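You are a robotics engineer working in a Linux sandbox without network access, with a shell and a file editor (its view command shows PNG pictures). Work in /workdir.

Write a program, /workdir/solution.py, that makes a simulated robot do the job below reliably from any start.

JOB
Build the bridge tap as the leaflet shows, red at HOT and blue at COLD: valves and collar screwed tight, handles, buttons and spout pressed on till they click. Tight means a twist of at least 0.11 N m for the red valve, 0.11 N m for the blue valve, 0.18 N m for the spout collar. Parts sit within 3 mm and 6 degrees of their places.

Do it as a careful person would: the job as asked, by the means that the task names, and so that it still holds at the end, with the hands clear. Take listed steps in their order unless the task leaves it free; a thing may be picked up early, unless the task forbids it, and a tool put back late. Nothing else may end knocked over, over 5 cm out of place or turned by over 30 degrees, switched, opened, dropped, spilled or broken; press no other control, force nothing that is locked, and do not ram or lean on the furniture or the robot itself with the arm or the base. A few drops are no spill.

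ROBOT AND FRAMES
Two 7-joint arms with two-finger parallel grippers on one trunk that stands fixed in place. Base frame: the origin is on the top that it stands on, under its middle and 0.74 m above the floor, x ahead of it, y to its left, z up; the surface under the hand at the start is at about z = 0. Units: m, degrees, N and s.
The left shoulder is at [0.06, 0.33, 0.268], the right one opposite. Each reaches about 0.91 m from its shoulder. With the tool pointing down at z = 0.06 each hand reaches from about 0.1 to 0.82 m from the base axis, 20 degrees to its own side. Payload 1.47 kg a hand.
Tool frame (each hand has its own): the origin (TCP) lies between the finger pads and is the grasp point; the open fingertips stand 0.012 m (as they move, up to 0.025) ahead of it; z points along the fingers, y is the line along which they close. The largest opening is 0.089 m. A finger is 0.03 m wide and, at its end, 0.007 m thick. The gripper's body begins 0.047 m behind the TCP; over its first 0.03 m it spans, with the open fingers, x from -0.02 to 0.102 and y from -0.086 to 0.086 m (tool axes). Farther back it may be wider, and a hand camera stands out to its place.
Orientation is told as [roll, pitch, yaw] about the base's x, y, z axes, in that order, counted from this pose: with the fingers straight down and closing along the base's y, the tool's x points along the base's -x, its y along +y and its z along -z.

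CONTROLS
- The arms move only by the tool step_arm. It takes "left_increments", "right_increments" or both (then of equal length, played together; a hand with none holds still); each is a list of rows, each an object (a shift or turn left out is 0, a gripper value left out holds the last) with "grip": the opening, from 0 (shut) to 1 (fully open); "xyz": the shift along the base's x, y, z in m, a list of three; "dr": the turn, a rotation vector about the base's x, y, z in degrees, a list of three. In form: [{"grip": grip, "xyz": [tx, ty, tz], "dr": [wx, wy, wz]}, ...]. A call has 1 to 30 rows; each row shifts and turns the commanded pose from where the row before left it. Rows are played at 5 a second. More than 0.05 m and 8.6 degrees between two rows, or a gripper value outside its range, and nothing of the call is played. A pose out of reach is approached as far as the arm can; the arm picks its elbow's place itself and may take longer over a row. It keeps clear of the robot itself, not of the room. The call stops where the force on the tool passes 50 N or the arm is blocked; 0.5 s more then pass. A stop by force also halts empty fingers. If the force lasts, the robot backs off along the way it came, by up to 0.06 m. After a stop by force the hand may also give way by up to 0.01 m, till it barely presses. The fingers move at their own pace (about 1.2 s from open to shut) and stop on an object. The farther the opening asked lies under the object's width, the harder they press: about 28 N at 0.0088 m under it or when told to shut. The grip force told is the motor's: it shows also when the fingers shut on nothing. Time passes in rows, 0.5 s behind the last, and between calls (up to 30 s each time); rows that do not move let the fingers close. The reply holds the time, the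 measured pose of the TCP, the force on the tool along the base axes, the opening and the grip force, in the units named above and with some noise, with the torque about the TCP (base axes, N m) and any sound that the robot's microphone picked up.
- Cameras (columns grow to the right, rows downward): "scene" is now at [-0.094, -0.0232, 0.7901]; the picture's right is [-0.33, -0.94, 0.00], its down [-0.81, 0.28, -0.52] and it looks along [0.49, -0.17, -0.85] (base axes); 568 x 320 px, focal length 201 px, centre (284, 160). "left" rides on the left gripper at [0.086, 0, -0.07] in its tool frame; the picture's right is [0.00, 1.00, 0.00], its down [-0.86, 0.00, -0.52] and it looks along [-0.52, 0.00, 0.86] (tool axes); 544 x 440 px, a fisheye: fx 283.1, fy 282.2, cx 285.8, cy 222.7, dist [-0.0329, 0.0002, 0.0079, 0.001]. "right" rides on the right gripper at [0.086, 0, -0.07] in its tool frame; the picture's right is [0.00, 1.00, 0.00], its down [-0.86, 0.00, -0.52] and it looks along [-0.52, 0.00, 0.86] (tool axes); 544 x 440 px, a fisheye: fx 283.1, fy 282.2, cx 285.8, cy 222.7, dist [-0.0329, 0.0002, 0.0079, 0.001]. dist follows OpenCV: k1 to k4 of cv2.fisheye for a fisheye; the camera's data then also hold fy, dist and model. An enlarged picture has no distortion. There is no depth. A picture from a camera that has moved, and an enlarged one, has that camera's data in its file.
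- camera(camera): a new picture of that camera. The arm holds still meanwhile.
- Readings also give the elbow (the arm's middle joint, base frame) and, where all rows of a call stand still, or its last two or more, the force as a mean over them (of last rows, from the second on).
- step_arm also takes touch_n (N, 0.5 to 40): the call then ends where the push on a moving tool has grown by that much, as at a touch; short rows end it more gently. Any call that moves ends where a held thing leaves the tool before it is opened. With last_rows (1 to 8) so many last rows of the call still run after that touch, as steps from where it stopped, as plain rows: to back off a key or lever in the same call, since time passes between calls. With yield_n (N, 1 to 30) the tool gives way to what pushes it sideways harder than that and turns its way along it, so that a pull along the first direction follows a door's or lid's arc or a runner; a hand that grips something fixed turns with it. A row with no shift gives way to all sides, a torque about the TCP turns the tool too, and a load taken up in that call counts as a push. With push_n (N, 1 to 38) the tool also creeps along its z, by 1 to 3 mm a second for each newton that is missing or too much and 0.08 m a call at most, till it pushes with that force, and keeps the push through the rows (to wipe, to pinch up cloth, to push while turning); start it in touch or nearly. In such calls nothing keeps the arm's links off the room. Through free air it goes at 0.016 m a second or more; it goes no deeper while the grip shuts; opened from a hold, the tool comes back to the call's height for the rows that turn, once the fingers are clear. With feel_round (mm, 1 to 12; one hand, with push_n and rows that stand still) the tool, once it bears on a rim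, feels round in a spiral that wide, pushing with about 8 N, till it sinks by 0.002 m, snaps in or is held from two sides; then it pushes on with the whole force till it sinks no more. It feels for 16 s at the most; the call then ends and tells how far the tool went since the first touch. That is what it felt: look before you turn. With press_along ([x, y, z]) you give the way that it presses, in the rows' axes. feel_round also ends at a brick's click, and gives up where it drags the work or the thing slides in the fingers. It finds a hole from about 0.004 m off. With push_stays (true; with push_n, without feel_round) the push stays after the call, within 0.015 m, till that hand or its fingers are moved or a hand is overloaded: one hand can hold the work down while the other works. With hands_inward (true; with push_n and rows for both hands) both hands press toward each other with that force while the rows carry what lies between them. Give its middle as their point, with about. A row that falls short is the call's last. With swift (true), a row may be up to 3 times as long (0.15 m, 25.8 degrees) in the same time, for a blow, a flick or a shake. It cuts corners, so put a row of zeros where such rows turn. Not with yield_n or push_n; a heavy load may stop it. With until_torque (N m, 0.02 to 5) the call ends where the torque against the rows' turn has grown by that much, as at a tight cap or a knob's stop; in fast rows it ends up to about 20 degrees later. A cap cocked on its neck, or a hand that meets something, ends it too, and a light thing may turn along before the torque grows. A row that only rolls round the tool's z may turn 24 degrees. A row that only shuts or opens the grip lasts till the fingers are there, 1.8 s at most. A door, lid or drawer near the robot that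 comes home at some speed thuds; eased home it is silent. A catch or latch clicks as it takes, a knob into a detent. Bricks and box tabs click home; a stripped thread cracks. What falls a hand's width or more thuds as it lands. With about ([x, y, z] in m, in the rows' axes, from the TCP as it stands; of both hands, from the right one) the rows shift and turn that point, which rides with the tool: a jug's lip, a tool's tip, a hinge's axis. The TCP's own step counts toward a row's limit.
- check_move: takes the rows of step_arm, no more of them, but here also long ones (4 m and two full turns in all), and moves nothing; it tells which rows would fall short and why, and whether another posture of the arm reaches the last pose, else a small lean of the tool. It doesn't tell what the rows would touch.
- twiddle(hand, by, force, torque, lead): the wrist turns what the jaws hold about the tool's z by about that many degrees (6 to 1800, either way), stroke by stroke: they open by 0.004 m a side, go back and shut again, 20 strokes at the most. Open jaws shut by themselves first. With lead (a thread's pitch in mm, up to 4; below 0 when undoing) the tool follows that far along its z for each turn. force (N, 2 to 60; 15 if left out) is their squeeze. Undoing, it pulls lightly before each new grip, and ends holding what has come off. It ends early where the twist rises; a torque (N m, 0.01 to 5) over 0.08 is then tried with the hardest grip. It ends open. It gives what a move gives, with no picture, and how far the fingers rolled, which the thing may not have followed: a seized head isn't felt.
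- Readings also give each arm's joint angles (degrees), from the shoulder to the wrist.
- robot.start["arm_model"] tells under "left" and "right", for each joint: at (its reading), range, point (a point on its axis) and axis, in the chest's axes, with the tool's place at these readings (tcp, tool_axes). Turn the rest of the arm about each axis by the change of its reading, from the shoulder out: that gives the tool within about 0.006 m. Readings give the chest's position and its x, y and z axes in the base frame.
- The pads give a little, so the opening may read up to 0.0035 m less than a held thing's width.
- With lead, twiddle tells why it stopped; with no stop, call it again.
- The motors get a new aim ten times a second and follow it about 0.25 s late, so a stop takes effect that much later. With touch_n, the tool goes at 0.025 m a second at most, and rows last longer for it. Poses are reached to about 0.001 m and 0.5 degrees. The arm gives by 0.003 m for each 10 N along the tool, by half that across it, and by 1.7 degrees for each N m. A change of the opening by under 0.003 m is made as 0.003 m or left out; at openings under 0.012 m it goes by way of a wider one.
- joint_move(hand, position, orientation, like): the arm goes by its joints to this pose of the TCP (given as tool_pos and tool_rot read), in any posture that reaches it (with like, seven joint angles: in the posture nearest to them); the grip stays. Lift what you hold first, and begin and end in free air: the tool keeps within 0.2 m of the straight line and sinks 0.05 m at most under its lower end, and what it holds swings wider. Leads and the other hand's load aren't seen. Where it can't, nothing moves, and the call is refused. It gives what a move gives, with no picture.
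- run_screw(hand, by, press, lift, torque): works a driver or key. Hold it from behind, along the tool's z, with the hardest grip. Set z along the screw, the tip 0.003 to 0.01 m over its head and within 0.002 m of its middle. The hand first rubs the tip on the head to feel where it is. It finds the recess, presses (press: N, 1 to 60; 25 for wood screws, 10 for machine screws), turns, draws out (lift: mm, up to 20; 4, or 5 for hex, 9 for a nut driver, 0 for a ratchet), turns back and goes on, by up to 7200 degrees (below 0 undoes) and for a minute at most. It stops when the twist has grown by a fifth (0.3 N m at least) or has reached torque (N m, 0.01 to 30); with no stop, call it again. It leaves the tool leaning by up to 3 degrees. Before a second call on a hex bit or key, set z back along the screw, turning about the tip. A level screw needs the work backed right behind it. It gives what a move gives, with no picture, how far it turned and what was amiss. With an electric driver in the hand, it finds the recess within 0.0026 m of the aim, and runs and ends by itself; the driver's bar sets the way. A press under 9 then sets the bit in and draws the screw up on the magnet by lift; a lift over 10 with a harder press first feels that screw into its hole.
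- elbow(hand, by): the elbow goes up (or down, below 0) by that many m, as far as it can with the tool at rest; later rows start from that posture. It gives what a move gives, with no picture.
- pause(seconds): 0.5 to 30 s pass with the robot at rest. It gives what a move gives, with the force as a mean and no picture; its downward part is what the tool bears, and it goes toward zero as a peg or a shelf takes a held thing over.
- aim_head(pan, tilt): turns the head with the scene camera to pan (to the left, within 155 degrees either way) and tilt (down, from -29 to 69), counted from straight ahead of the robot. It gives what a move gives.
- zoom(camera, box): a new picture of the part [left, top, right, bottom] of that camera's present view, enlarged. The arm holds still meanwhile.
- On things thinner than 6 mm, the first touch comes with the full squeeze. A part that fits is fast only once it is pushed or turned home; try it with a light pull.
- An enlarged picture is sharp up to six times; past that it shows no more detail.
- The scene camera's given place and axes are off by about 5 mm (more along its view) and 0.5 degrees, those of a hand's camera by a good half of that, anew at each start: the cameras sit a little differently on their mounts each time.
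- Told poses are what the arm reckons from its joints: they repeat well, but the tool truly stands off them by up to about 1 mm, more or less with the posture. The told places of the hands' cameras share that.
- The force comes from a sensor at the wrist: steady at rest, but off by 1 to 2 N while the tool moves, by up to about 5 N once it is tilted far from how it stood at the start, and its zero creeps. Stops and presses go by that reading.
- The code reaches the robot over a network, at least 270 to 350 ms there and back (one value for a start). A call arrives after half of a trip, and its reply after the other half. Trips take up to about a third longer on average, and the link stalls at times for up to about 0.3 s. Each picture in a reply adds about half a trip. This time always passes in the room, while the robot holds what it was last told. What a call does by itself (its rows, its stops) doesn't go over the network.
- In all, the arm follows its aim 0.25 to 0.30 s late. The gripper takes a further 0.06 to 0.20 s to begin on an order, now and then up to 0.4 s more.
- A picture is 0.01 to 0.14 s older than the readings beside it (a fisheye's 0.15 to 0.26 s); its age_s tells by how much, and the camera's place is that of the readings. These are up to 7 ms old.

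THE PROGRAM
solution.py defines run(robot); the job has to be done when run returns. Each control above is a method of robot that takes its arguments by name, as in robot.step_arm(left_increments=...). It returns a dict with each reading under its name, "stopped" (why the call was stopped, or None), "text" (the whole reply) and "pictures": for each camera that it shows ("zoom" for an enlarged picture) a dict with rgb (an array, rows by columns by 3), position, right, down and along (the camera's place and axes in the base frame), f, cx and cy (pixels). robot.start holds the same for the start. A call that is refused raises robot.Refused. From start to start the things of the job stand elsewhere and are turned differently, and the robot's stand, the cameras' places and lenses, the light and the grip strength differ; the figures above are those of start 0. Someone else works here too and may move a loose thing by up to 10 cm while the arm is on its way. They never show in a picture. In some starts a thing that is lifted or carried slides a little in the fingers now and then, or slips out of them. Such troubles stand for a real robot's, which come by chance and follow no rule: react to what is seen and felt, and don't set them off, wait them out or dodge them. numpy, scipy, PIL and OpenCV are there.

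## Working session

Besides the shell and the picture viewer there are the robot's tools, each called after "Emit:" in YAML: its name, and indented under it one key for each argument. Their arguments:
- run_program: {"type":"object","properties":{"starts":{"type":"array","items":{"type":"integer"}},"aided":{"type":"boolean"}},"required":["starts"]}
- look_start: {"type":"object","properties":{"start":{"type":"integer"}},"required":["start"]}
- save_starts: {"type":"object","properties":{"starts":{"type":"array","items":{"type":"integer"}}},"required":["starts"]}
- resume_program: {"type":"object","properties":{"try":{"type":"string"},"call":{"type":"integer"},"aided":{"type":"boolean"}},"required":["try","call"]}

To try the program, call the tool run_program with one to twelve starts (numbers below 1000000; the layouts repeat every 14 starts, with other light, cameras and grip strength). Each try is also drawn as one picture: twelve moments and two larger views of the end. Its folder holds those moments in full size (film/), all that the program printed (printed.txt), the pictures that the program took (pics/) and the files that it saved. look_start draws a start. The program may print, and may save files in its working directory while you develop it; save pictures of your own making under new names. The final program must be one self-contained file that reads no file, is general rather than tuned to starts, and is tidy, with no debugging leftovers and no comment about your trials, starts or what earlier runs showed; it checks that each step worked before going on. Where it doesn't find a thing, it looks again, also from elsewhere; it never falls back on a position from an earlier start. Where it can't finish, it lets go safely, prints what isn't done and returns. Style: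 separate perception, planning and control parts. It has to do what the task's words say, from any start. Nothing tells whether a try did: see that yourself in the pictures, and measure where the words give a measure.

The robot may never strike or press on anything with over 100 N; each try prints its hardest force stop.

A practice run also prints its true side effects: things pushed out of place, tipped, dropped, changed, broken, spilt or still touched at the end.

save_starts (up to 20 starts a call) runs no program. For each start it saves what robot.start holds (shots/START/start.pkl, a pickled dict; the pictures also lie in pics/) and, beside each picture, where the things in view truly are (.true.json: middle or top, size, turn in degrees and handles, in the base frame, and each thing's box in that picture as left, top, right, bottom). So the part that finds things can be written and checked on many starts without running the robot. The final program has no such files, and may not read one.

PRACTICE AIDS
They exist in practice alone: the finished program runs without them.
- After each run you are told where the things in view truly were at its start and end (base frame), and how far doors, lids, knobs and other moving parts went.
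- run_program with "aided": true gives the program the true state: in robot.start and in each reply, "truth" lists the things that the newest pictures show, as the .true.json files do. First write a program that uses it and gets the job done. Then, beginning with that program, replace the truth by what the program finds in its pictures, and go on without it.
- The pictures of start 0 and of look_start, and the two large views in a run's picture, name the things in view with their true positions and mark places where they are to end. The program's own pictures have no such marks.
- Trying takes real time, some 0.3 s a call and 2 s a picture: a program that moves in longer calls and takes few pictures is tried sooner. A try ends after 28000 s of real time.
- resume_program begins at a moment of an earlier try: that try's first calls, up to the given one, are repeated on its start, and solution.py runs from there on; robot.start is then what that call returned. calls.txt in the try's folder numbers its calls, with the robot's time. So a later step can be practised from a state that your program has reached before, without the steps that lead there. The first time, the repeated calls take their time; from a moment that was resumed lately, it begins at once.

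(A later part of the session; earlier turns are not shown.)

Emit:
run_program:
  starts: [99,100,101,102,103,104,105,106,107,108]

```text
start 99: the program ran to its end; ended at 1295 s after 751 calls; force stops 0; side effects: none; picture: runs/044_start99/film.png
truly, at the start (base frame, m): valve shroud middle [0.108, -0.185, 0.016], turned 39.0 degrees; valve shroud middle [0.371, -0.097, 0.016], turned 42.0 degrees; nylon bush middle [0.535, -0.325, 0.013], turned 41.0 degrees; red valve middle [0.113, 0.092, 0.012], turned -107.0 degrees; cross handle middle [0.226, 0.371, 0.011], turned -83.0 degrees; red index button middle [0.299, 0.042, 0.008], turned -1.0 degrees; blue valve middle [0.115, 0.192, 0.012], turned -179.0 degrees; cross handle middle [0.379, 0.111, 0.011], turned 74.0 degrees; blue index button middle [0.291, 0.095, 0.008], turned -177.0 degrees; spout collar middle [0.305, -0.199, 0.013], turned 147.0 degrees; swan neck spout middle [0.219, -0.471, 0.092], turned -35.0 degrees; leaflet middle [0.573, 0.011, 0.133], turned -81.0 degrees; valve block middle [0.2, 0.2, 0.01], turned -90.0 degrees; spout block middle [0.231, -0.453, 0.02], turned -35.0 degrees
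truly, at the end (base frame, m): valve shroud middle [0.23, -0.14, 0.131], turned 59.0 degrees; valve shroud middle [0.231, 0.04, 0.131], turned 19.0 degrees; nylon bush middle [0.23, -0.05, 0.127], turned 100.0 degrees; red valve middle [0.23, 0.04, 0.128], turned -118.0 degrees; cross handle middle [0.23, -0.14, 0.161], turned 0.0 degrees; red index button middle [0.23, 0.04, 0.175], turned -21.0 degrees; blue valve middle [0.23, -0.14, 0.128], turned 143.0 degrees; cross handle middle [0.23, 0.04, 0.161], turned 90.0 degrees; blue index button middle [0.23, -0.14, 0.175], turned -158.0 degrees; spout collar middle [0.23, -0.05, 0.133], turned 129.0 degrees; swan neck spout middle [0.181, -0.051, 0.199], turned -88.0 degrees; spout block middle [0.231, -0.453, 0.02], turned -35.0 degrees
Setback with the blue valve at COLD: the blue valve slipped out of the fingers.
The tap is built.

start 100: the program ran to its end; ended at 1561 s after 886 calls; force stops 0; side effects: none; picture: runs/044_start100/film.png
truly, at the start (base frame, m): valve shroud middle [0.189, -0.573, 0.016], turned 59.0 degrees; valve shroud middle [0.388, -0.446, 0.016], turned 158.0 degrees; nylon bush middle [0.188, -0.452, 0.013], turned 63.0 degrees; red valve middle [0.12, 0.01, 0.012], turned -49.0 degrees; cross handle middle [0.203, 0.194, 0.011], turned 30.0 degrees; red index button middle [0.396, -0.056, 0.008], turned 78.0 degrees; blue valve middle [0.18, 0.077, 0.012], turned 78.0 degrees; cross handle middle [0.382, 0.032, 0.011], turned 180.0 degrees; blue index button middle [0.28, -0.018, 0.008], turned -91.0 degrees; spout collar middle [0.307, -0.354, 0.013], turned -40.0 degrees; swan neck spout middle [0.32, -0.667, 0.092], turned 29.0 degrees; leaflet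 middle [0.57, -0.151, 0.133], turned -92.0 degrees; spout block middle [0.309, -0.648, 0.02], turned 29.0 degrees; valve block middle [0.202, 0.006, 0.01], turned -100.0 degrees
truly, at the end (base frame, m): valve shroud middle [0.23, -0.159, 0.131], turned 158.0 degrees; valve shroud middle [0.23, -0.339, 0.131], turned 14.0 degrees; nylon bush middle [0.23, -0.249, 0.127], turned -36.0 degrees; red valve middle [0.23, -0.16, 0.128], turned -43.0 degrees; cross handle middle [0.23, -0.16, 0.161], turned 0.0 degrees; red index button middle [0.23, -0.16, 0.175], turned 62.0 degrees; blue valve middle [0.23, -0.34, 0.128], turned -40.0 degrees; cross handle middle [0.23, -0.34, 0.161], turned 0.0 degrees; blue index button middle [0.23, -0.34, 0.175], turned -91.0 degrees; spout collar middle [0.23, -0.25, 0.133], turned -12.0 degrees; swan neck spout middle [0.181, -0.25, 0.199], turned -90.0 degrees; leaflet middle [0.57, -0.151, 0.133], turned -92.0 degrees
The tap is built.

start 101: the program ran to its end; ended at 1329 s after 763 calls; force stops 0; side effects: none; picture: runs/044_start101/film.png
truly, at the start (base frame, m): valve shroud middle [0.39, -0.142, 0.016], turned -138.0 degrees; valve shroud middle [0.599, -0.341, 0.016], turned 57.0 degrees; nylon bush middle [0.421, -0.445, 0.013], turned -55.0 degrees; red valve middle [0.223, -0.179, 0.012], turned 111.0 degrees; cross handle middle [0.028, -0.208, 0.011], turned 84.0 degrees; red index button middle [0.314, -0.072, 0.008], turned -61.0 degrees; blue valve middle [0.141, -0.056, 0.012], turned 37.0 degrees; cross handle middle [0.171, 0.032, 0.011], turned 55.0 degrees; blue index button middle [0.213, -0.066, 0.008], turned 149.0 degrees; spout collar middle [0.52, -0.412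, 0.013], turned -120.0 degrees; swan neck spout middle [0.618, -0.562, 0.092], turned 23.0 degrees; leaflet middle [0.575, -0.031, 0.133], turned -28.0 degrees; spout block middle [0.609, -0.542, 0.02], turned 23.0 degrees; valve block middle [0.133, -0.108, 0.01], turned -32.0 degrees
truly, at the end (base frame, m): valve shroud middle [0.276, -0.234, 0.131], turned -152.0 degrees; valve shroud middle [0.403, -0.361, 0.131], turned 81.0 degrees; nylon bush middle [0.339, -0.297, 0.127], turned -30.0 degrees; red valve middle [0.276, -0.233, 0.128], turned 5.0 degrees; cross handle middle [0.276, -0.233, 0.161], turned -45.0 degrees; red index button middle [0.276, -0.233, 0.175], turned -56.0 degrees; blue valve middle [0.403, -0.361, 0.128], turned -37.0 degrees; cross handle middle [0.403, -0.361, 0.161], turned -45.0 degrees; blue index button middle [0.403, -0.361, 0.175], turned -128.0 degrees; spout collar middle [0.339, -0.297, 0.133], turned -69.0 degrees; swan neck spout middle [0.305, -0.332, 0.199], turned -44.0 degrees
The tap is built.

start 102: the program ran to its end; ended at 1345 s after 773 calls; force stops 0; side effects: none; picture: runs/044_start102/film.png
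truly, at the start (base frame, m): valve shroud middle [0.159, -0.151, 0.016], turned 4.0 degrees; valve shroud middle [0.178, -0.378, 0.016], turned -108.0 degrees; nylon bush middle [0.147, -0.098, 0.013], turned -77.0 degrees; red valve middle [0.12, 0.174, 0.012], turned -142.0 degrees; cross handle middle [0.191, 0.393, 0.011], turned -107.0 degrees; red index button middle [0.309, 0.017, 0.008], turned -170.0 degrees; blue valve middle [0.264, 0.226, 0.012], turned -2.0 degrees; cross handle middle [0.282, 0.297, 0.011], turned -61.0 degrees; blue index button middle [0.305, 0.136, 0.008], turned -6.0 degrees; spout collar middle [0.298, -0.271, 0.013], turned -148.0 degrees; swan neck spout middle [0.362, -0.427, 0.092], turned -27.0 degrees; leaflet middle [0.54, -0.07, 0.133], turned -87.0 degrees; valve block middle [0.2, 0.2, 0.01], turned -90.0 degrees; spout block middle [0.371, -0.408, 0.02], turned -27.0 degrees
truly, at the end (base frame, m): valve shroud middle [0.231, -0.14, 0.131], turned -13.0 degrees; valve shroud middle [0.231, 0.04, 0.131], turned -128.0 degrees; nylon bush middle [0.23, -0.05, 0.127], turned -58.0 degrees; red valve middle [0.23, 0.04, 0.128], turned -45.0 degrees; cross handle middle [0.23, -0.14, 0.161], turned -180.0 degrees; red index button middle [0.23, 0.04, 0.175], turned -150.0 degrees; blue valve middle [0.23, -0.14, 0.128], turned -32.0 degrees; cross handle middle [0.23, 0.04, 0.161], turned -90.0 degrees; blue index button middle [0.23, -0.14, 0.175], turned -28.0 degrees; spout collar middle [0.23, -0.05, 0.132], turned -142.0 degrees; swan neck spout middle [0.181, -0.05, 0.199], turned -90.0 degrees
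Setback with the valve shroud at HOT: the valve shroud at HOT does not sit right.
Setback with the cross handle at COLD: the cross handle at COLD does not sit right.
The tap is built.

start 103: the program ran to its end; ended at 1551 s after 862 calls; force stops 0; side effects: none; picture: runs/044_start103/film.png
truly, at the start (base frame, m): valve shroud middle [0.006, -0.539, 0.016], turned -163.0 degrees; valve shroud middle [0.056, -0.176, 0.016], turned 7.0 degrees; nylon bush middle [0.389, -0.366, 0.013], turned 46.0 degrees; red valve middle [0.212, 0.037, 0.041], turned -95.0 degrees; cross handle middle [0.095, 0.207, 0.011], turned 19.0 degrees; red index button middle [0.28, 0.078, 0.008], turned -87.0 degrees; blue valve middle [0.127, 0.092, 0.012], turned 116.0 degrees; cross handle middle [0.457, 0.145, 0.011], turned 69.0 degrees; blue index button middle [0.406, 0.072, 0.008], turned -68.0 degrees; spout collar middle [0.292, -0.344, 0.013], turned -136.0 degrees; swan neck spout middle [0.262, -0.579, 0.092], turned -21.0 degrees; spout block middle [0.27, -0.558, 0.02], turned -21.0 degrees; leaflet middle [0.548, -0.243, 0.133], turned -93.0 degrees; valve block middle [0.214, 0.065, 0.01], turned -95.0 degrees
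truly, at the end (base frame, m): valve shroud middle [0.229, -0.24, 0.131], turned 95.0 degrees; valve shroud middle [0.231, -0.06, 0.131], turned 26.0 degrees; nylon bush middle [0.23, -0.15, 0.127], turned 105.0 degrees; red valve middle [0.23, -0.06, 0.128], turned -140.0 degrees; cross handle middle [0.23, -0.06, 0.161], turned -89.0 degrees; red index button middle [0.23, -0.06, 0.175], turned -108.0 degrees; blue valve middle [0.23, -0.24, 0.128], turned -37.0 degrees; cross handle middle [0.23, -0.24, 0.161], turned 90.0 degrees; blue index button middle [0.23, -0.24, 0.175], turned 66.0 degrees; spout collar middle [0.23, -0.15, 0.133], turned -72.0 degrees; swan neck spout middle [0.181, -0.15, 0.199], turned -90.0 degrees; spout block middle [0.27, -0.557, 0.02], turned -20.0 degrees
Setback with the valve shroud at HOT: the valve shroud slipped out of the fingers.
Setback with the blue index button at COLD: the blue index button slipped out of the fingers.
Setback with the blue index button at COLD: the blue index button at COLD does not sit right.
Setback with the spout collar: the spout collar slipped out of the fingers.
Setback with the swan neck spout: the swan neck spout slipped out of the fingers.
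The tap is built.

start 104: the program ran to its end; ended at 1316 s after 739 calls; force stops 0; side effects: none; picture: runs/044_start104/film.png
truly, at the start (base frame, m): valve shroud middle [0.207, -0.257, 0.016], turned -38.0 degrees; valve shroud middle [0.351, -0.069, 0.016], turned 45.0 degrees; nylon bush middle [0.253, -0.468, 0.013], turned 16.0 degrees; red valve middle [0.08, 0.135, 0.012], turned 32.0 degrees; cross handle middle [0.209, 0.378, 0.011], turned 112.0 degrees; red index button middle [0.322, 0.192, 0.008], turned 164.0 degrees; blue valve middle [0.053, 0.221, 0.012], turned -68.0 degrees; cross handle middle [0.35, 0.389, 0.011], turned 128.0 degrees; blue index button middle [0.353, 0.233, 0.008], turned -3.0 degrees; spout collar middle [0.323, -0.227, 0.013], turned 165.0 degrees; swan neck spout middle [0.384, -0.395, 0.092], turned 37.0 degrees; leaflet middle [0.502, 0.052, 0.133], turned -87.0 degrees; spout block middle [0.371, -0.377, 0.02], turned 37.0 degrees; valve block middle [0.118, 0.174, 0.01], turned -76.0 degrees
truly, at the end (base frame, m): valve shroud middle [0.231, 0.04, 0.131], turned -138.0 degrees; valve shroud middle [0.231, -0.14, 0.131], turned 31.0 degrees; nylon bush middle [0.23, -0.05, 0.127], turned 35.0 degrees; red valve middle [0.23, 0.04, 0.128], turned -101.0 degrees; cross handle middle [0.23, -0.14, 0.161], turned -90.0 degrees; red index button middle [0.23, 0.04, 0.175], turned 142.0 degrees; blue valve middle [0.23, -0.14, 0.128], turned 96.0 degrees; cross handle middle [0.23, 0.04, 0.161], turned 93.0 degrees; blue index button middle [0.23, -0.14, 0.175], turned 20.0 degrees; spout collar middle [0.23, -0.05, 0.133], turned -170.0 degrees; swan neck spout middle [0.181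, -0.049, 0.199], turned -91.0 degrees
Setback with the blue valve at COLD: the right hand fell short.
The tap is built.

start 105: the program ran to its end; ended at 1351 s after 804 calls; force stops 0; side effects: none; picture: runs/044_start105/film.png
truly, at the start (base frame, m): valve shroud middle [0.128, -0.615, 0.016], turned 63.0 degrees; valve shroud middle [0.086, -0.458, 0.016], turned 165.0 degrees; nylon bush middle [0.381, -0.43, 0.013], turned -54.0 degrees; red valve middle [0.128, -0.072, 0.012], turned -173.0 degrees; cross handle middle [0.171, 0.145, 0.011], turned 37.0 degrees; red index button middle [0.275, -0.01, 0.008], turned 16.0 degrees; blue valve middle [0.146, -0.001, 0.012], turned -18.0 degrees; cross handle middle [0.278, 0.1, 0.011], turned -9.0 degrees; blue index button middle [0.313, -0.022, 0.008], turned 179.0 degrees; spout collar middle [0.292, -0.445, 0.013], turned -168.0 degrees; swan neck spout middle [0.371, -0.635, 0.092], turned -3.0 degrees; leaflet middle [0.487, -0.167, 0.133], turned -84.0 degrees; valve block middle [0.2, 0.0, 0.01], turned -90.0 degrees
truly, at the end (base frame, m): valve shroud middle [0.23, -0.161, 0.131], turned 163.0 degrees; valve shroud middle [0.231, -0.341, 0.131], turned -94.0 degrees; nylon bush middle [0.23, -0.25, 0.127], turned 5.0 degrees; red valve middle [0.23, -0.16, 0.128], turned -22.0 degrees; cross handle middle [0.23, -0.16, 0.161], turned 0.0 degrees; red index button middle [0.23, -0.16, 0.175], turned -63.0 degrees; blue valve middle [0.23, -0.34, 0.128], turned -119.0 degrees; cross handle middle [0.23, -0.34, 0.161], turned 90.0 degrees; blue index button middle [0.23, -0.34, 0.175], turned 35.0 degrees; spout collar middle [0.23, -0.25, 0.132], turned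 160.0 degrees; swan neck spout middle [0.181, -0.249, 0.199], turned -91.0 degrees; leaflet middle [0.487, -0.167, 0.133], turned -84.0 degrees
The tap is built.

start 106: the program ran to its end; ended at 1241 s after 704 calls; force stops 0; side effects: none; picture: runs/044_start106/film.png
truly, at the start (base frame, m): valve shroud middle [0.469, -0.286, 0.016], turned 77.0 degrees; valve shroud middle [0.563, -0.299, 0.016], turned -111.0 degrees; nylon bush middle [0.367, -0.61, 0.013], turned 139.0 degrees; red valve middle [0.186, -0.214, 0.012], turned 123.0 degrees; cross handle middle [0.013, -0.197, 0.011], turned -112.0 degrees; red index button middle [0.308, -0.02, 0.008], turned 40.0 degrees; blue valve middle [0.087, -0.152, 0.041], turned -36.0 degrees; cross handle middle [0.137, 0.053, 0.011], turned 90.0 degrees; blue index button middle [0.116, -0.069, 0.008], turned 69.0 degrees; spout collar middle [0.444, -0.483, 0.013], turned -122.0 degrees; swan neck spout middle [0.732, -0.44, 0.092], turned 83.0 degrees; leaflet middle [0.549, -0.021, 0.133], turned -59.0 degrees; spout block middle [0.71, -0.437, 0.02], turned 83.0 degrees
truly, at the end (base frame, m): valve shroud middle [0.403, -0.361, 0.131], turned 63.0 degrees; valve shroud middle [0.276, -0.233, 0.131], turned -87.0 degrees; nylon bush middle [0.339, -0.297, 0.127], turned -157.0 degrees; red valve middle [0.276, -0.233, 0.128], turned -35.0 degrees; cross handle middle [0.276, -0.233, 0.161], turned 135.0 degrees; red index button middle [0.276, -0.233, 0.175], turned 45.0 degrees; blue valve middle [0.403, -0.361, 0.128], turned 94.0 degrees; cross handle middle [0.403, -0.361, 0.161], turned 45.0 degrees; blue index button middle [0.403, -0.361, 0.175], turned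 -26.0 degrees; spout collar middle [0.339, -0.297, 0.133], turned -94.0 degrees; swan neck spout middle [0.305, -0.332, 0.199], turned -44.0 degrees
The tap is built.

start 107: the program ran to its end; ended at 1435 s after 820 calls; force stops 0; side effects: none; picture: runs/044_start107/film.png
truly, at the start (base frame, m): valve shroud middle [0.421, -0.497, 0.016], turned 9.0 degrees; valve shroud middle [0.09, -0.718, 0.016], turned 24.0 degrees; nylon bush middle [0.117, -0.629, 0.013], turned 83.0 degrees; red valve middle [0.161, -0.067, 0.014], turned -154.0 degrees; cross handle middle [0.221, 0.141, 0.011], turned -136.0 degrees; red index button middle [0.32, -0.152, 0.008], turned -61.0 degrees; blue valve middle [0.218, 0.003, 0.012], turned 15.0 degrees; cross handle middle [0.371, 0.081, 0.011], turned 64.0 degrees; blue index button middle [0.313, -0.004, 0.008], turned -74.0 degrees; spout collar middle [0.183, -0.48, 0.013], turned 55.0 degrees; swan neck spout middle [0.359, -0.621, 0.092], turned -34.0 degrees; spout block middle [0.372, -0.603, 0.02], turned -34.0 degrees; valve block middle [0.18, -0.017, 0.01], turned -66.0 degrees; leaflet middle [0.57, -0.216, 0.133], turned -109.0 degrees
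truly, at the end (base frame, m): valve shroud middle [0.23, -0.159, 0.131], turned -71.0 degrees; valve shroud middle [0.231, -0.34, 0.131], turned 84.0 degrees; nylon bush middle [0.231, -0.25, 0.127], turned 63.0 degrees; red valve middle [0.23, -0.16, 0.128], turned 157.0 degrees; cross handle middle [0.23, -0.16, 0.161], turned -180.0 degrees; red index button middle [0.23, -0.16, 0.175], turned -85.0 degrees; blue valve middle [0.23, -0.34, 0.128], turned -60.0 degrees; cross handle middle [0.23, -0.34, 0.161], turned -90.0 degrees; blue index button middle [0.23, -0.34, 0.175], turned 107.0 degrees; spout collar middle [0.23, -0.25, 0.133], turned 118.0 degrees; swan neck spout middle [0.181, -0.25, 0.199], turned -90.0 degrees; leaflet middle [0.57, -0.216, 0.133], turned -109.0 degrees
The tap is built.

start 108: the program ran to its end; ended at 1211 s after 712 calls; force stops 0; side effects: none; picture: runs/044_start108/film.png
truly, at the start (base frame, m): valve shroud middle [0.161, -0.06, 0.016], turned 126.0 degrees; valve shroud middle [0.346, -0.181, 0.016], turned -164.0 degrees; nylon bush middle [0.155, -0.212, 0.013], turned -19.0 degrees; red valve middle [0.141, 0.142, 0.012], turned -26.0 degrees; cross handle middle [0.29, 0.396, 0.011], turned 110.0 degrees; red index button middle [0.141, 0.004, 0.008], turned 96.0 degrees; blue valve middle [0.275, 0.291, 0.012], turned 28.0 degrees; cross handle middle [0.407, 0.347, 0.011], turned 66.0 degrees; blue index button middle [0.354, 0.252, 0.008], turned -123.0 degrees; spout collar middle [0.199, -0.324, 0.013], turned -38.0 degrees; swan neck spout middle [0.356, -0.465, 0.092], turned 14.0 degrees; valve block middle [0.259, 0.223, 0.01], turned -67.0 degrees; leaflet middle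 [0.556, -0.026, 0.133], turned -101.0 degrees
truly, at the end (base frame, m): valve shroud middle [0.23, -0.14, 0.131], turned 105.0 degrees; valve shroud middle [0.231, 0.04, 0.131], turned -104.0 degrees; nylon bush middle [0.231, -0.05, 0.127], turned -34.0 degrees; red valve middle [0.23, 0.04, 0.128], turned -138.0 degrees; cross handle middle [0.23, 0.04, 0.161], turned 0.0 degrees; red index button middle [0.23, 0.04, 0.175], turned 115.0 degrees; blue valve middle [0.23, -0.14, 0.128], turned -59.0 degrees; cross handle middle [0.23, -0.14, 0.161], turned 0.0 degrees; blue index button middle [0.23, -0.14, 0.175], turned 177.0 degrees; spout collar middle [0.23, -0.05, 0.133], turned -92.0 degrees; swan neck spout middle [0.181, -0.051, 0.199], turned -89.0 degrees
The tap is built.
```

```bash
cd /workdir && cat mk.sh && ./mk.sh && wc -l solution.py && awk 'length>120' solution.py | wc -l && python -m pyflakes solution.py 2>&1 | head; grep -n "open(\|imwrite\|pickle\|truth\|debug" solution.py | head -20; ls runs | tail -5
```

```text
#!/bin/bash
cd /workdir; cat src/*.py "$@" > solution.py; python3 -m pyflakes solution.py 2>/dev/null | grep -v "redefinition of unused '_'"; python3 -c "compile(open('solution.py').read(),'s','exec')"
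3073 solution.py
0
python3.13: No module named pyflakes
2824:    def to_open(self, thing):
2841:            options = [(hand, transfer, False) for hand, transfer in self.to_open(thing) if transfer.hold]
044_start105
044_start106
044_start107
044_start108
044_start99
```

```bash
cd /workdir && sed -n 1,420p solution.py
```

```text
"""Builds the bridge tap: valves, shrouds, handles, buttons, bush, collar, spout.

The file has five parts: geometry, perception, planning, control and the job.
Lengths are in metres unless a name says otherwise; poses are 4 x 4 matrices.
"""
import collections
import contextlib
import functools
import itertools
import warnings
from dataclasses import dataclass

import cv2
import numpy as np
from scipy.sparse.csgraph import dijkstra
from scipy.spatial import ConvexHull
from scipy.spatial.distance import cdist
from scipy.spatial.transform import Rotation

MM = 0.001
UP = np.array([0.0, 0.0, 1.0])
TOOL_DOWN = np.diag([-1.0, 1.0, -1.0])
HANDS = ("left", "right")
COLOURS = ("table", "copper", "wood", "brass", "red", "blue", "white", "paper", "dark")


class Trouble(Exception):
    """A step did not work; the text says why."""


class NoWay(Trouble):
    """No move was found that gets a hand to where it should go."""


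class Refusal(Trouble):
    """The robot would not do a move."""


# ======================================================================
# GEOMETRY
# ======================================================================

def unit(v):
    v = np.asarray(v, float)
    return v / np.maximum(np.linalg.norm(v, axis=-1, keepdims=True), 1e-12)


def pose(position=(0, 0, 0), axes=None):
    T = np.eye(4)
    T[:3, 3] = position
    if axes is not None:
        T[:3, :3] = axes
    return T


def spin(axis, degrees):
    """The rotation matrix of a turn about an axis."""
    return Rotation.from_rotvec(unit(axis) * np.radians(degrees)).as_matrix()


def turned(axis, degrees):
    return pose(axes=spin(axis, degrees))


def inverse(T):
    return pose(-T[:3, :3].T @ T[:3, 3], T[:3, :3].T)


def apply(T, points):
    """Points carried by one pose, or by each of many."""
    if T.ndim == 3:
        return points @ T[:, :3, :3].transpose(0, 2, 1) + T[:, None, :3, 3]
    return np.asarray(points, float) @ T[:3, :3].T + T[:3, 3]


def shifted(T, shift):
    return pose(T[:3, 3] + shift, T[:3, :3])


def raised(T, height):
    return shifted(T, UP * height)


def nudged(T, step):
    """T shifted by step[:3] and turned about its own origin by the rotation vector step[3:]; or by many steps."""
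    moved = np.tile(T, step.shape[:-1] + (1, 1))
    moved[..., :3, :3] = Rotation.from_rotvec(step[..., 3:]).as_matrix() @ T[:3, :3]
    moved[..., :3, 3] += step[..., :3]
    return moved


def difference(goal, T):
    """The step with which nudged takes T to goal."""
    turn = Rotation.from_matrix(goal[:3, :3] @ T[:3, :3].T).as_rotvec()
    return np.r_[goal[:3, 3] - T[:3, 3], turn]


def axes_from(z, x):
    """Right-handed axes with this z and with x as near to the given one as can be."""
    z = unit(z)
    y = unit(np.cross(z, x))
    return np.column_stack([np.cross(y, z), y, z])


def level(degrees):
    """The level direction with this compass angle."""
    return np.array([np.cos(np.radians(degrees)), np.sin(np.radians(degrees)), 0.0])


def heading(v):
    return np.degrees(np.arctan2(v[1], v[0]))


def angle(a, b):
    return np.degrees(np.arccos(np.clip(unit(a) @ unit(b), -1, 1)))


def wrap(degrees, period=360.0):
    return (degrees + period / 2) % period - period / 2


def apart(a, b):
    """The level distance between two points."""
    return float(np.hypot(a[0] - b[0], a[1] - b[1]))


class Lathe:
    """A body turned about z. Profiles are (radius, height) pairs in mm, from the foot up.

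    A smooth one runs on into its neighbours and has no rims.
    """

    def __init__(self, outer, bore=None, sides=48, place=None, colour="copper", smooth=False):
        self.outer = np.array(outer, float) * MM
        solid = [(0, outer[0][1]), (0, outer[-1][1])]
        self.bore = np.array(bore or solid, float) * MM
        self.sides, self.colour, self.smooth = sides, colour, smooth
        self.place = np.eye(4) if place is None else place

    def rings(self, profile):
        a = np.arange(self.sides) * 2 * np.pi / self.sides
        return np.array([np.c_[r * np.cos(a), r * np.sin(a), np.full(self.sides, z)] for r, z in profile])

    def edges(self):
        """Both ends of each edge and the normals of the two faces that meet there."""
        profile = np.vstack([self.outer, self.bore[::-1]])
        rings = self.rings(profile)
        above, beside = np.roll(rings, -1, 0), np.roll(rings, -1, 1)
        faces = unit(np.cross(np.roll(above, -1, 1) - rings, above - beside))
        round_ = profile[:, 0] > 0
        steep = (np.abs(np.roll(profile[:, 1], -1) - profile[:, 1]) > 1e-5) & round_
        hoops = [a[round_ & (not self.smooth)].reshape(-1, 3) for a in (rings, beside, faces, np.roll(faces, 1, 0))]
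        seams = [a[steep].reshape(-1, 3) for a in (rings, above, faces, np.roll(faces, 1, 1))]
        return [np.vstack(pair) for pair in zip(hoops, seams)]

    def holds(self, p, skin):
        r = np.hypot(p[..., 0], p[..., 1])
        z = p[..., 2]
        inner = np.interp(z, self.bore[:, 1], self.bore[:, 0])
        return ((z > self.outer[0, 1] + skin) & (z < self.outer[-1, 1] - skin)
                & (r < np.interp(z, self.outer[:, 1], self.outer[:, 0]) - skin)
                & ((r > inner + skin) | (inner == 0)))

    def hides(self, points, eye):
        """Which points this piece hides from an eye; all in the piece's own frame."""
        low, high = self.outer[[0, -1], 1]
        rays, towards = unit(eye - points), UP * (low + high) / 2 - points
        nearest = (towards * rays).sum(1)
        inside = self.outer[:, 0].max() ** 2 + (high - low) ** 2 / 4 - (towards ** 2).sum(1) + nearest ** 2
        half = np.sqrt(np.maximum(inside, 0))
        first = np.maximum(nearest - half, 0.0005)
        last = np.minimum(nearest + half, np.linalg.norm(eye - points, axis=1))
        met = last > first
        depth = first[met, None] + (last - first)[met, None] * np.linspace(0, 1, 28) ** 1.5
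        met[met] = self.holds(points[met, None] + rays[met, None] * depth[..., None], 0.0003).any(1)
        return met

    def lumps(self):
        """Point sets whose convex hulls make up the body."""
        rings = self.rings(self.outer)[:, ::max(1, self.sides // 24)]
        return [rings[i:i + 2].reshape(-1, 3) for i in range(len(rings) - 1)]

    def block(self):
        """The pose, half sizes and corner radius of a rounded box around the body."""
        low, high = self.outer[[0, -1], 1]
        return self.place @ pose(UP * (low + high) / 2), (0, 0, (high - low) / 2), self.outer[:, 0].max()


class Prism:
    """A convex outline (anticlockwise, mm) drawn out along z between two heights."""

    def __init__(self, outline, low, high, place=None, colour="wood"):
        self.outline = np.array(outline, float) * MM
        self.low, self.high = min(low, high) * MM, max(low, high) * MM
        side = unit(np.roll(self.outline, -1, 0) - self.outline)
        self.normals = np.c_[side[:, 1], -side[:, 0], np.zeros(len(side))]
        self.faces = np.vstack([self.normals, UP, -UP])
        self.bounds = np.r_[(self.outline * self.normals[:, :2]).sum(1), self.high, -self.low]
        self.place = np.eye(4) if place is None else place
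        self.colour = colour

    def ring(self, z):
        return np.c_[self.outline, np.full(len(self.outline), z)]

    def edges(self):
        foot, top, up = self.ring(self.low), self.ring(self.high), np.tile(UP, (len(self.outline), 1))
        return [np.vstack(column) for column in zip(
            (foot, np.roll(foot, -1, 0), self.normals, -up), (top, np.roll(top, -1, 0), self.normals, up),
            (foot, top, self.normals, np.roll(self.normals, 1, 0)))]

    def holds(self, p, skin):
        return (p @ self.faces.T < self.bounds - skin).all(-1)

    def hides(self, points, eye):
        rate = (eye - points) @ self.faces.T + 1e-12
        share = (self.bounds - 0.0003 - points @ self.faces.T) / rate
        return np.where(rate < 0, share, 0).max(1, initial=0) < np.where(rate > 0, share, 1).min(1, initial=1)

    def lumps(self):
        return [np.vstack([self.ring(self.low), self.ring(self.high)])]

    def block(self):
        low, high = np.r_[self.outline.min(0), self.low], np.r_[self.outline.max(0), self.high]
        return self.place @ pose((low + high) / 2), (high - low) / 2, 0.0


def rectangle(x0, x1, y0, y1, corner=0.0):
    """The outline of a rectangle, with rounded corners if a radius is given."""
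    centres = ((x1 - corner, y1 - corner), (x0 + corner, y1 - corner),
               (x0 + corner, y0 + corner), (x1 - corner, y0 + corner))
    return [(x, y) + corner * level(90 * k + a)[:2]
            for k, (x, y) in enumerate(centres) for a in ((0, 30, 60, 90) if corner else (0,))]


class Shape:
    """A rigid thing made of pieces, with sample points along all of its edges."""

    def __init__(self, pieces, spacing=0.0015):
        self.pieces = pieces
        rows = []
        for piece in pieces:
            start, end, left, right = piece.edges()
            count = np.maximum(1, (np.linalg.norm(end - start, axis=1) / spacing + 0.13).astype(int))
            edge = np.repeat(np.arange(len(count)), count)
            along = np.concatenate([(np.arange(n) + 0.5) / n for n in count])[:, None]
            axes = piece.place[:3, :3].T
            rows.append((apply(piece.place, start[edge] * (1 - along) + end[edge] * along),
                         unit(end - start)[edge] @ axes, left[edge] @ axes, right[edge] @ axes))
        self.points, self.tangents, self.left, self.right = (np.concatenate(column) for column in zip(*rows))
        self.sharp = (self.left * self.right).sum(1) < np.cos(np.radians(38))
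        self.lumps = [(apply(p.place, lump), p.colour) for p in pieces for lump in p.lumps()]
        self.colours = sorted({piece.colour for piece in pieces})
        self.blocks = [piece.block() for piece in pieces]
        self.cloud = np.vstack([lump for lump, _ in self.lumps])
        self.middle = (self.cloud.min(0) + self.cloud.max(0)) / 2
        self.radius = np.linalg.norm(self.cloud - self.middle, axis=1).max()

    def skin(self):
        """Points spread over the surface, their normals and colours, and the area that each stands for."""
        hulls = [(ConvexHull(lump, qhull_options="QJ"), colour) for lump, colour in self.lumps]
        corners = np.vstack([hull.points[hull.simplices] for hull, _ in hulls])
        normals = np.vstack([hull.equations[:, :3] for hull, _ in hulls])
        colours = np.concatenate([np.full(len(hull.simplices), COLOURS.index(c)) for hull, c in hulls])
        areas = np.linalg.norm(np.cross(corners[:, 1] - corners[:, 0], corners[:, 2] - corners[:, 0]), axis=1) / 2
        face = np.searchsorted(np.cumsum(areas), (np.arange(8000) + 0.5) / 8000 * areas.sum())
        points = np.einsum("nk,nki->ni", np.random.default_rng(0).dirichlet((1, 1, 1), len(face)), corners[face])
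        true = np.flatnonzero(self.holds(points - 0.0005 * normals[face], 0)
                              & ~self.holds(points + 0.0005 * normals[face], 0))
        kept = true[np.linspace(0, len(true) - 1, 840).astype(int)]
        return points[kept], normals[face[kept]], colours[face[kept]], areas.sum() * len(true) / 8000 / len(kept)

    def holds(self, points, skin):
        """Which points are inside by more than skin."""
        return np.any([piece.holds(apply(inverse(piece.place), points), skin) for piece in self.pieces], axis=0)

    def hides(self, points, eye):
        """Which points this shape hides from an eye; all in the shape's own frame."""
        hidden = np.zeros(len(points), bool)
        near = np.linalg.norm(np.cross(self.middle - points, unit(eye - points)), axis=1) < self.radius
        for piece in self.pieces if near.any() else ():
            into, rest = inverse(piece.place), near & ~hidden
            hidden[rest] = piece.hides(apply(into, points[rest]), apply(into, eye))
        return hidden


def fingertip(gap):
    """How far the fingertips stand ahead of the TCP at an opening."""
    return float(np.sqrt(0.055 ** 2 - (gap / 2 - 0.009) ** 2) - 0.0302)


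@functools.lru_cache(maxsize=64)
def fingers_shape(gap):
    """The ends of both fingers at an opening, in the tool frame."""
    half, tip, flat = gap / 2 / MM, fingertip(gap) / MM, turned((1, 0, 0), 90)
    layers = ((rectangle(-14.73, 14.73, tip - 38.5, tip - 1.15, 2.8), 0, 2),
              (rectangle(-16.1, 16.1, tip - 40, tip, 3.9), 2, 6.9),
              (rectangle(-8, 8, tip - 38, tip - 11.5), 6.9, 13.9))
    return Shape([Prism(face, side * (half + inner), side * (half + outer), flat, "dark")
                  for side in (-1, 1) for face, inner, outer in layers], 0.001)


def valve_shape(colour):
    return Shape([Lathe([(7.6, 0), (8.9, 1.4), (8.9, 20)], colour=colour),
                  Lathe([(13.88, 20), (13.88, 30.3)], sides=6, colour="brass"),
                  Lathe([(9.4, 30.3), (9.4, 42)], colour=colour),
                  Lathe([(4, 42), (4, 65), (3, 66)], sides=24, colour="brass")])


def handle_shape():
    ball = [(5.65 * np.cos(a), 24.2 + 5.65 * np.sin(a)) for a in np.radians([-35, -10, 10, 30, 50, 70, 89])]
    arms = [Lathe([(3.6, 9), (3.6, 20)] + ball, sides=24,
                  place=turned(UP, 90 * k) @ pose((0, 0, 0.012), spin((0, 1, 0), 90))) for k in range(4)]
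    sockets = [(6.3, 0), (4.5, 1.8), (4.5, 11), (0, 11), (0, 16), (6.3, 16), (6.3, 20.75), (7.6, 22)]
    return Shape([Lathe([(10, 0), (10, 22)], sockets)] + arms)


def button_shape(colour):
    return Shape([Lathe([(4.7, 0), (5.7, 1.3), (5.7, 5.6)], colour="brass"),
                  Lathe([(9.2, 5.6), (9.2, 13.6), (7.95, 15.5)], colour=colour)])


def shroud_shape():
    return Shape([Lathe([(19.6, 0), (19.6, 3), (18.5, 5.5), (18.5, 20.8), (16.9, 26), (14, 29.5), (9, 31)],
                        [(14.6, 0), (14.6, 19), (13, 22.5), (4.7, 27.5), (4.7, 31)])])


def bush_shape():
    return Shape([Lathe([(12.6, 0), (12.6, 15.5), (14.7, 15.5), (14.7, 25)], [(9.3, 0), (9.3, 23.8), (10.5, 25)],
                        colour="white")])


def collar_shape():
    bore = [(16.5, 0), (16.5, 19.5), (9.55, 19.5), (9.55, 23.6), (11.2, 25.3)]
    return Shape([Lathe([(20.9, 0), (20.9, 25.3)], bore)])


def tube(points, radius):
    """A bent pipe along points given in mm."""
    points = np.array(points, float)
    return [Lathe([(radius, 0), (radius, np.linalg.norm(b - a))], sides=24, smooth=True,
                  place=pose(a * MM, axes_from(b - a, (0, 1, 0)))) for a, b in zip(points, points[1:])]


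def spout_shape():
    bow = [(50 - 50 * np.cos(a), 0, 105.5 + 50 * np.sin(a)) for a in np.radians(np.arange(0, 181, 15))]
    return Shape([Lathe([(6.8, 0), (8.7, 2.6), (8.7, 30)], colour="brass"), Lathe([(13.4, 30), (13.4, 34), (11, 46)])]
                 + tube([(0, 0, 46)] + bow + [(100, 0, 92.5)], 10.95)
                 + [Lathe([(11.8, 78.5), (11.8, 92.5)], place=pose((0.1, 0, 0)))], 0.002)


def tap_shape():
    pieces = [Prism(rectangle(-50, 50, -145, 145), 0, 29.5),
              Lathe([(10.5, 76), (19, 84), (19, 117.4)], [(0, 76), (0, 100), (13, 100), (13, 117.4)]),
              Lathe([(16, 117.4), (16, 129.6)], [(13, 117.4), (13, 128.7), (14.4, 129.6)], colour="brass")]
    for side in (-1, 1):
        foot = pose((0, side * 0.09, 0))
        pieces += [Lathe([(26, 29.5), (26, 31.5), (12.8, 40.5), (12.8, 76)], place=foot),
                   Lathe([(12.8, 76), (20, 84), (20, 115)],
                         [(0, 76), (0, 92), (9.55, 92), (9.55, 113.25), (11.15, 115)], place=foot),
                   Prism(rectangle(-48, -30, -21, 21), 29.4, 29.6, foot, "paper"),
                   Lathe([(10, 18), (10, 72)], sides=24, place=pose((0, 0, 0.094), spin((1, 0, 0), 90 * side)))]
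    return Shape(pieces, 0.002)


def leaflet_shape():
    front = pose((-0.0965, 0, 0), spin((0, 1, 0), 29.7))
    return Shape([Prism(rectangle(0, 2, -210, 210), 0, 304, front, "paper"),
                  Prism(rectangle(-95, 97, -210, 210), 0, 2, colour="paper")], 0.005)


def mast_shape():
    """The robot's own camera mast, in the base frame."""
    lean = pose((-0.005, 0, 0.115), spin((0, 1, 0), -9.8))
    return Shape([Lathe([(54, 0), (54, 70)], colour="dark"), Lathe([(33, 70), (33, 95)], colour="dark"),
                  Prism(rectangle(-118, 71, -33, 33), 93, 119, colour="dark"),
                  Lathe([(23, 0), (23, 600)], place=lean, colour="dark"),
                  Lathe([(80, 590), (80, 740)], place=lean, colour="dark")], 0.02)


def stretch(*corners):
    """Points 1 mm apart along a line through corners given as (x, z) in mm."""
    corners = np.array([(x, 0, z) for x, z in corners], float)
    return np.vstack([np.linspace(a, b, round(np.linalg.norm(b - a)), endpoint=False)
                      for a, b in zip(corners, corners[1:])] + [corners[-1]]) * MM


@dataclass(frozen=True, eq=False)
class Hold:
    """Where the fingers may take a part.

    The pads close on a line and must cover so many of its points; their opening is then between
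    least and width. They close along the y of one of the frames, or square to the part's axis if there are none.
    A firm hold lets the part be pressed home in the fingers. Where a shape is given, the pads keep off
    all of it that stands out beyond their opening.
    """
    least: float
    width: float
    line: np.ndarray
    cover: int
    frames: tuple = ()
    firm: bool = True
    shape: Shape = None

    def fits(self, gap):
        """Whether fingers that have shut to this opening hold the part as they should."""
        return self.least - 0.004 < gap < self.width + 0.0025


def about_axis(*turns):
    return tuple(spin(UP, turn) for turn in turns)


@dataclass(eq=False)
class Kind:
    """A sort of thing.

    period is the turn about its axis after which it looks the same (0 if it is round), rests are
    the pairs of tilt (about y) and roll (about its axis) in which it is set out, and falls those
    in which it may lie after a fall. bed is the block that it may stand in; a block's hole is
```

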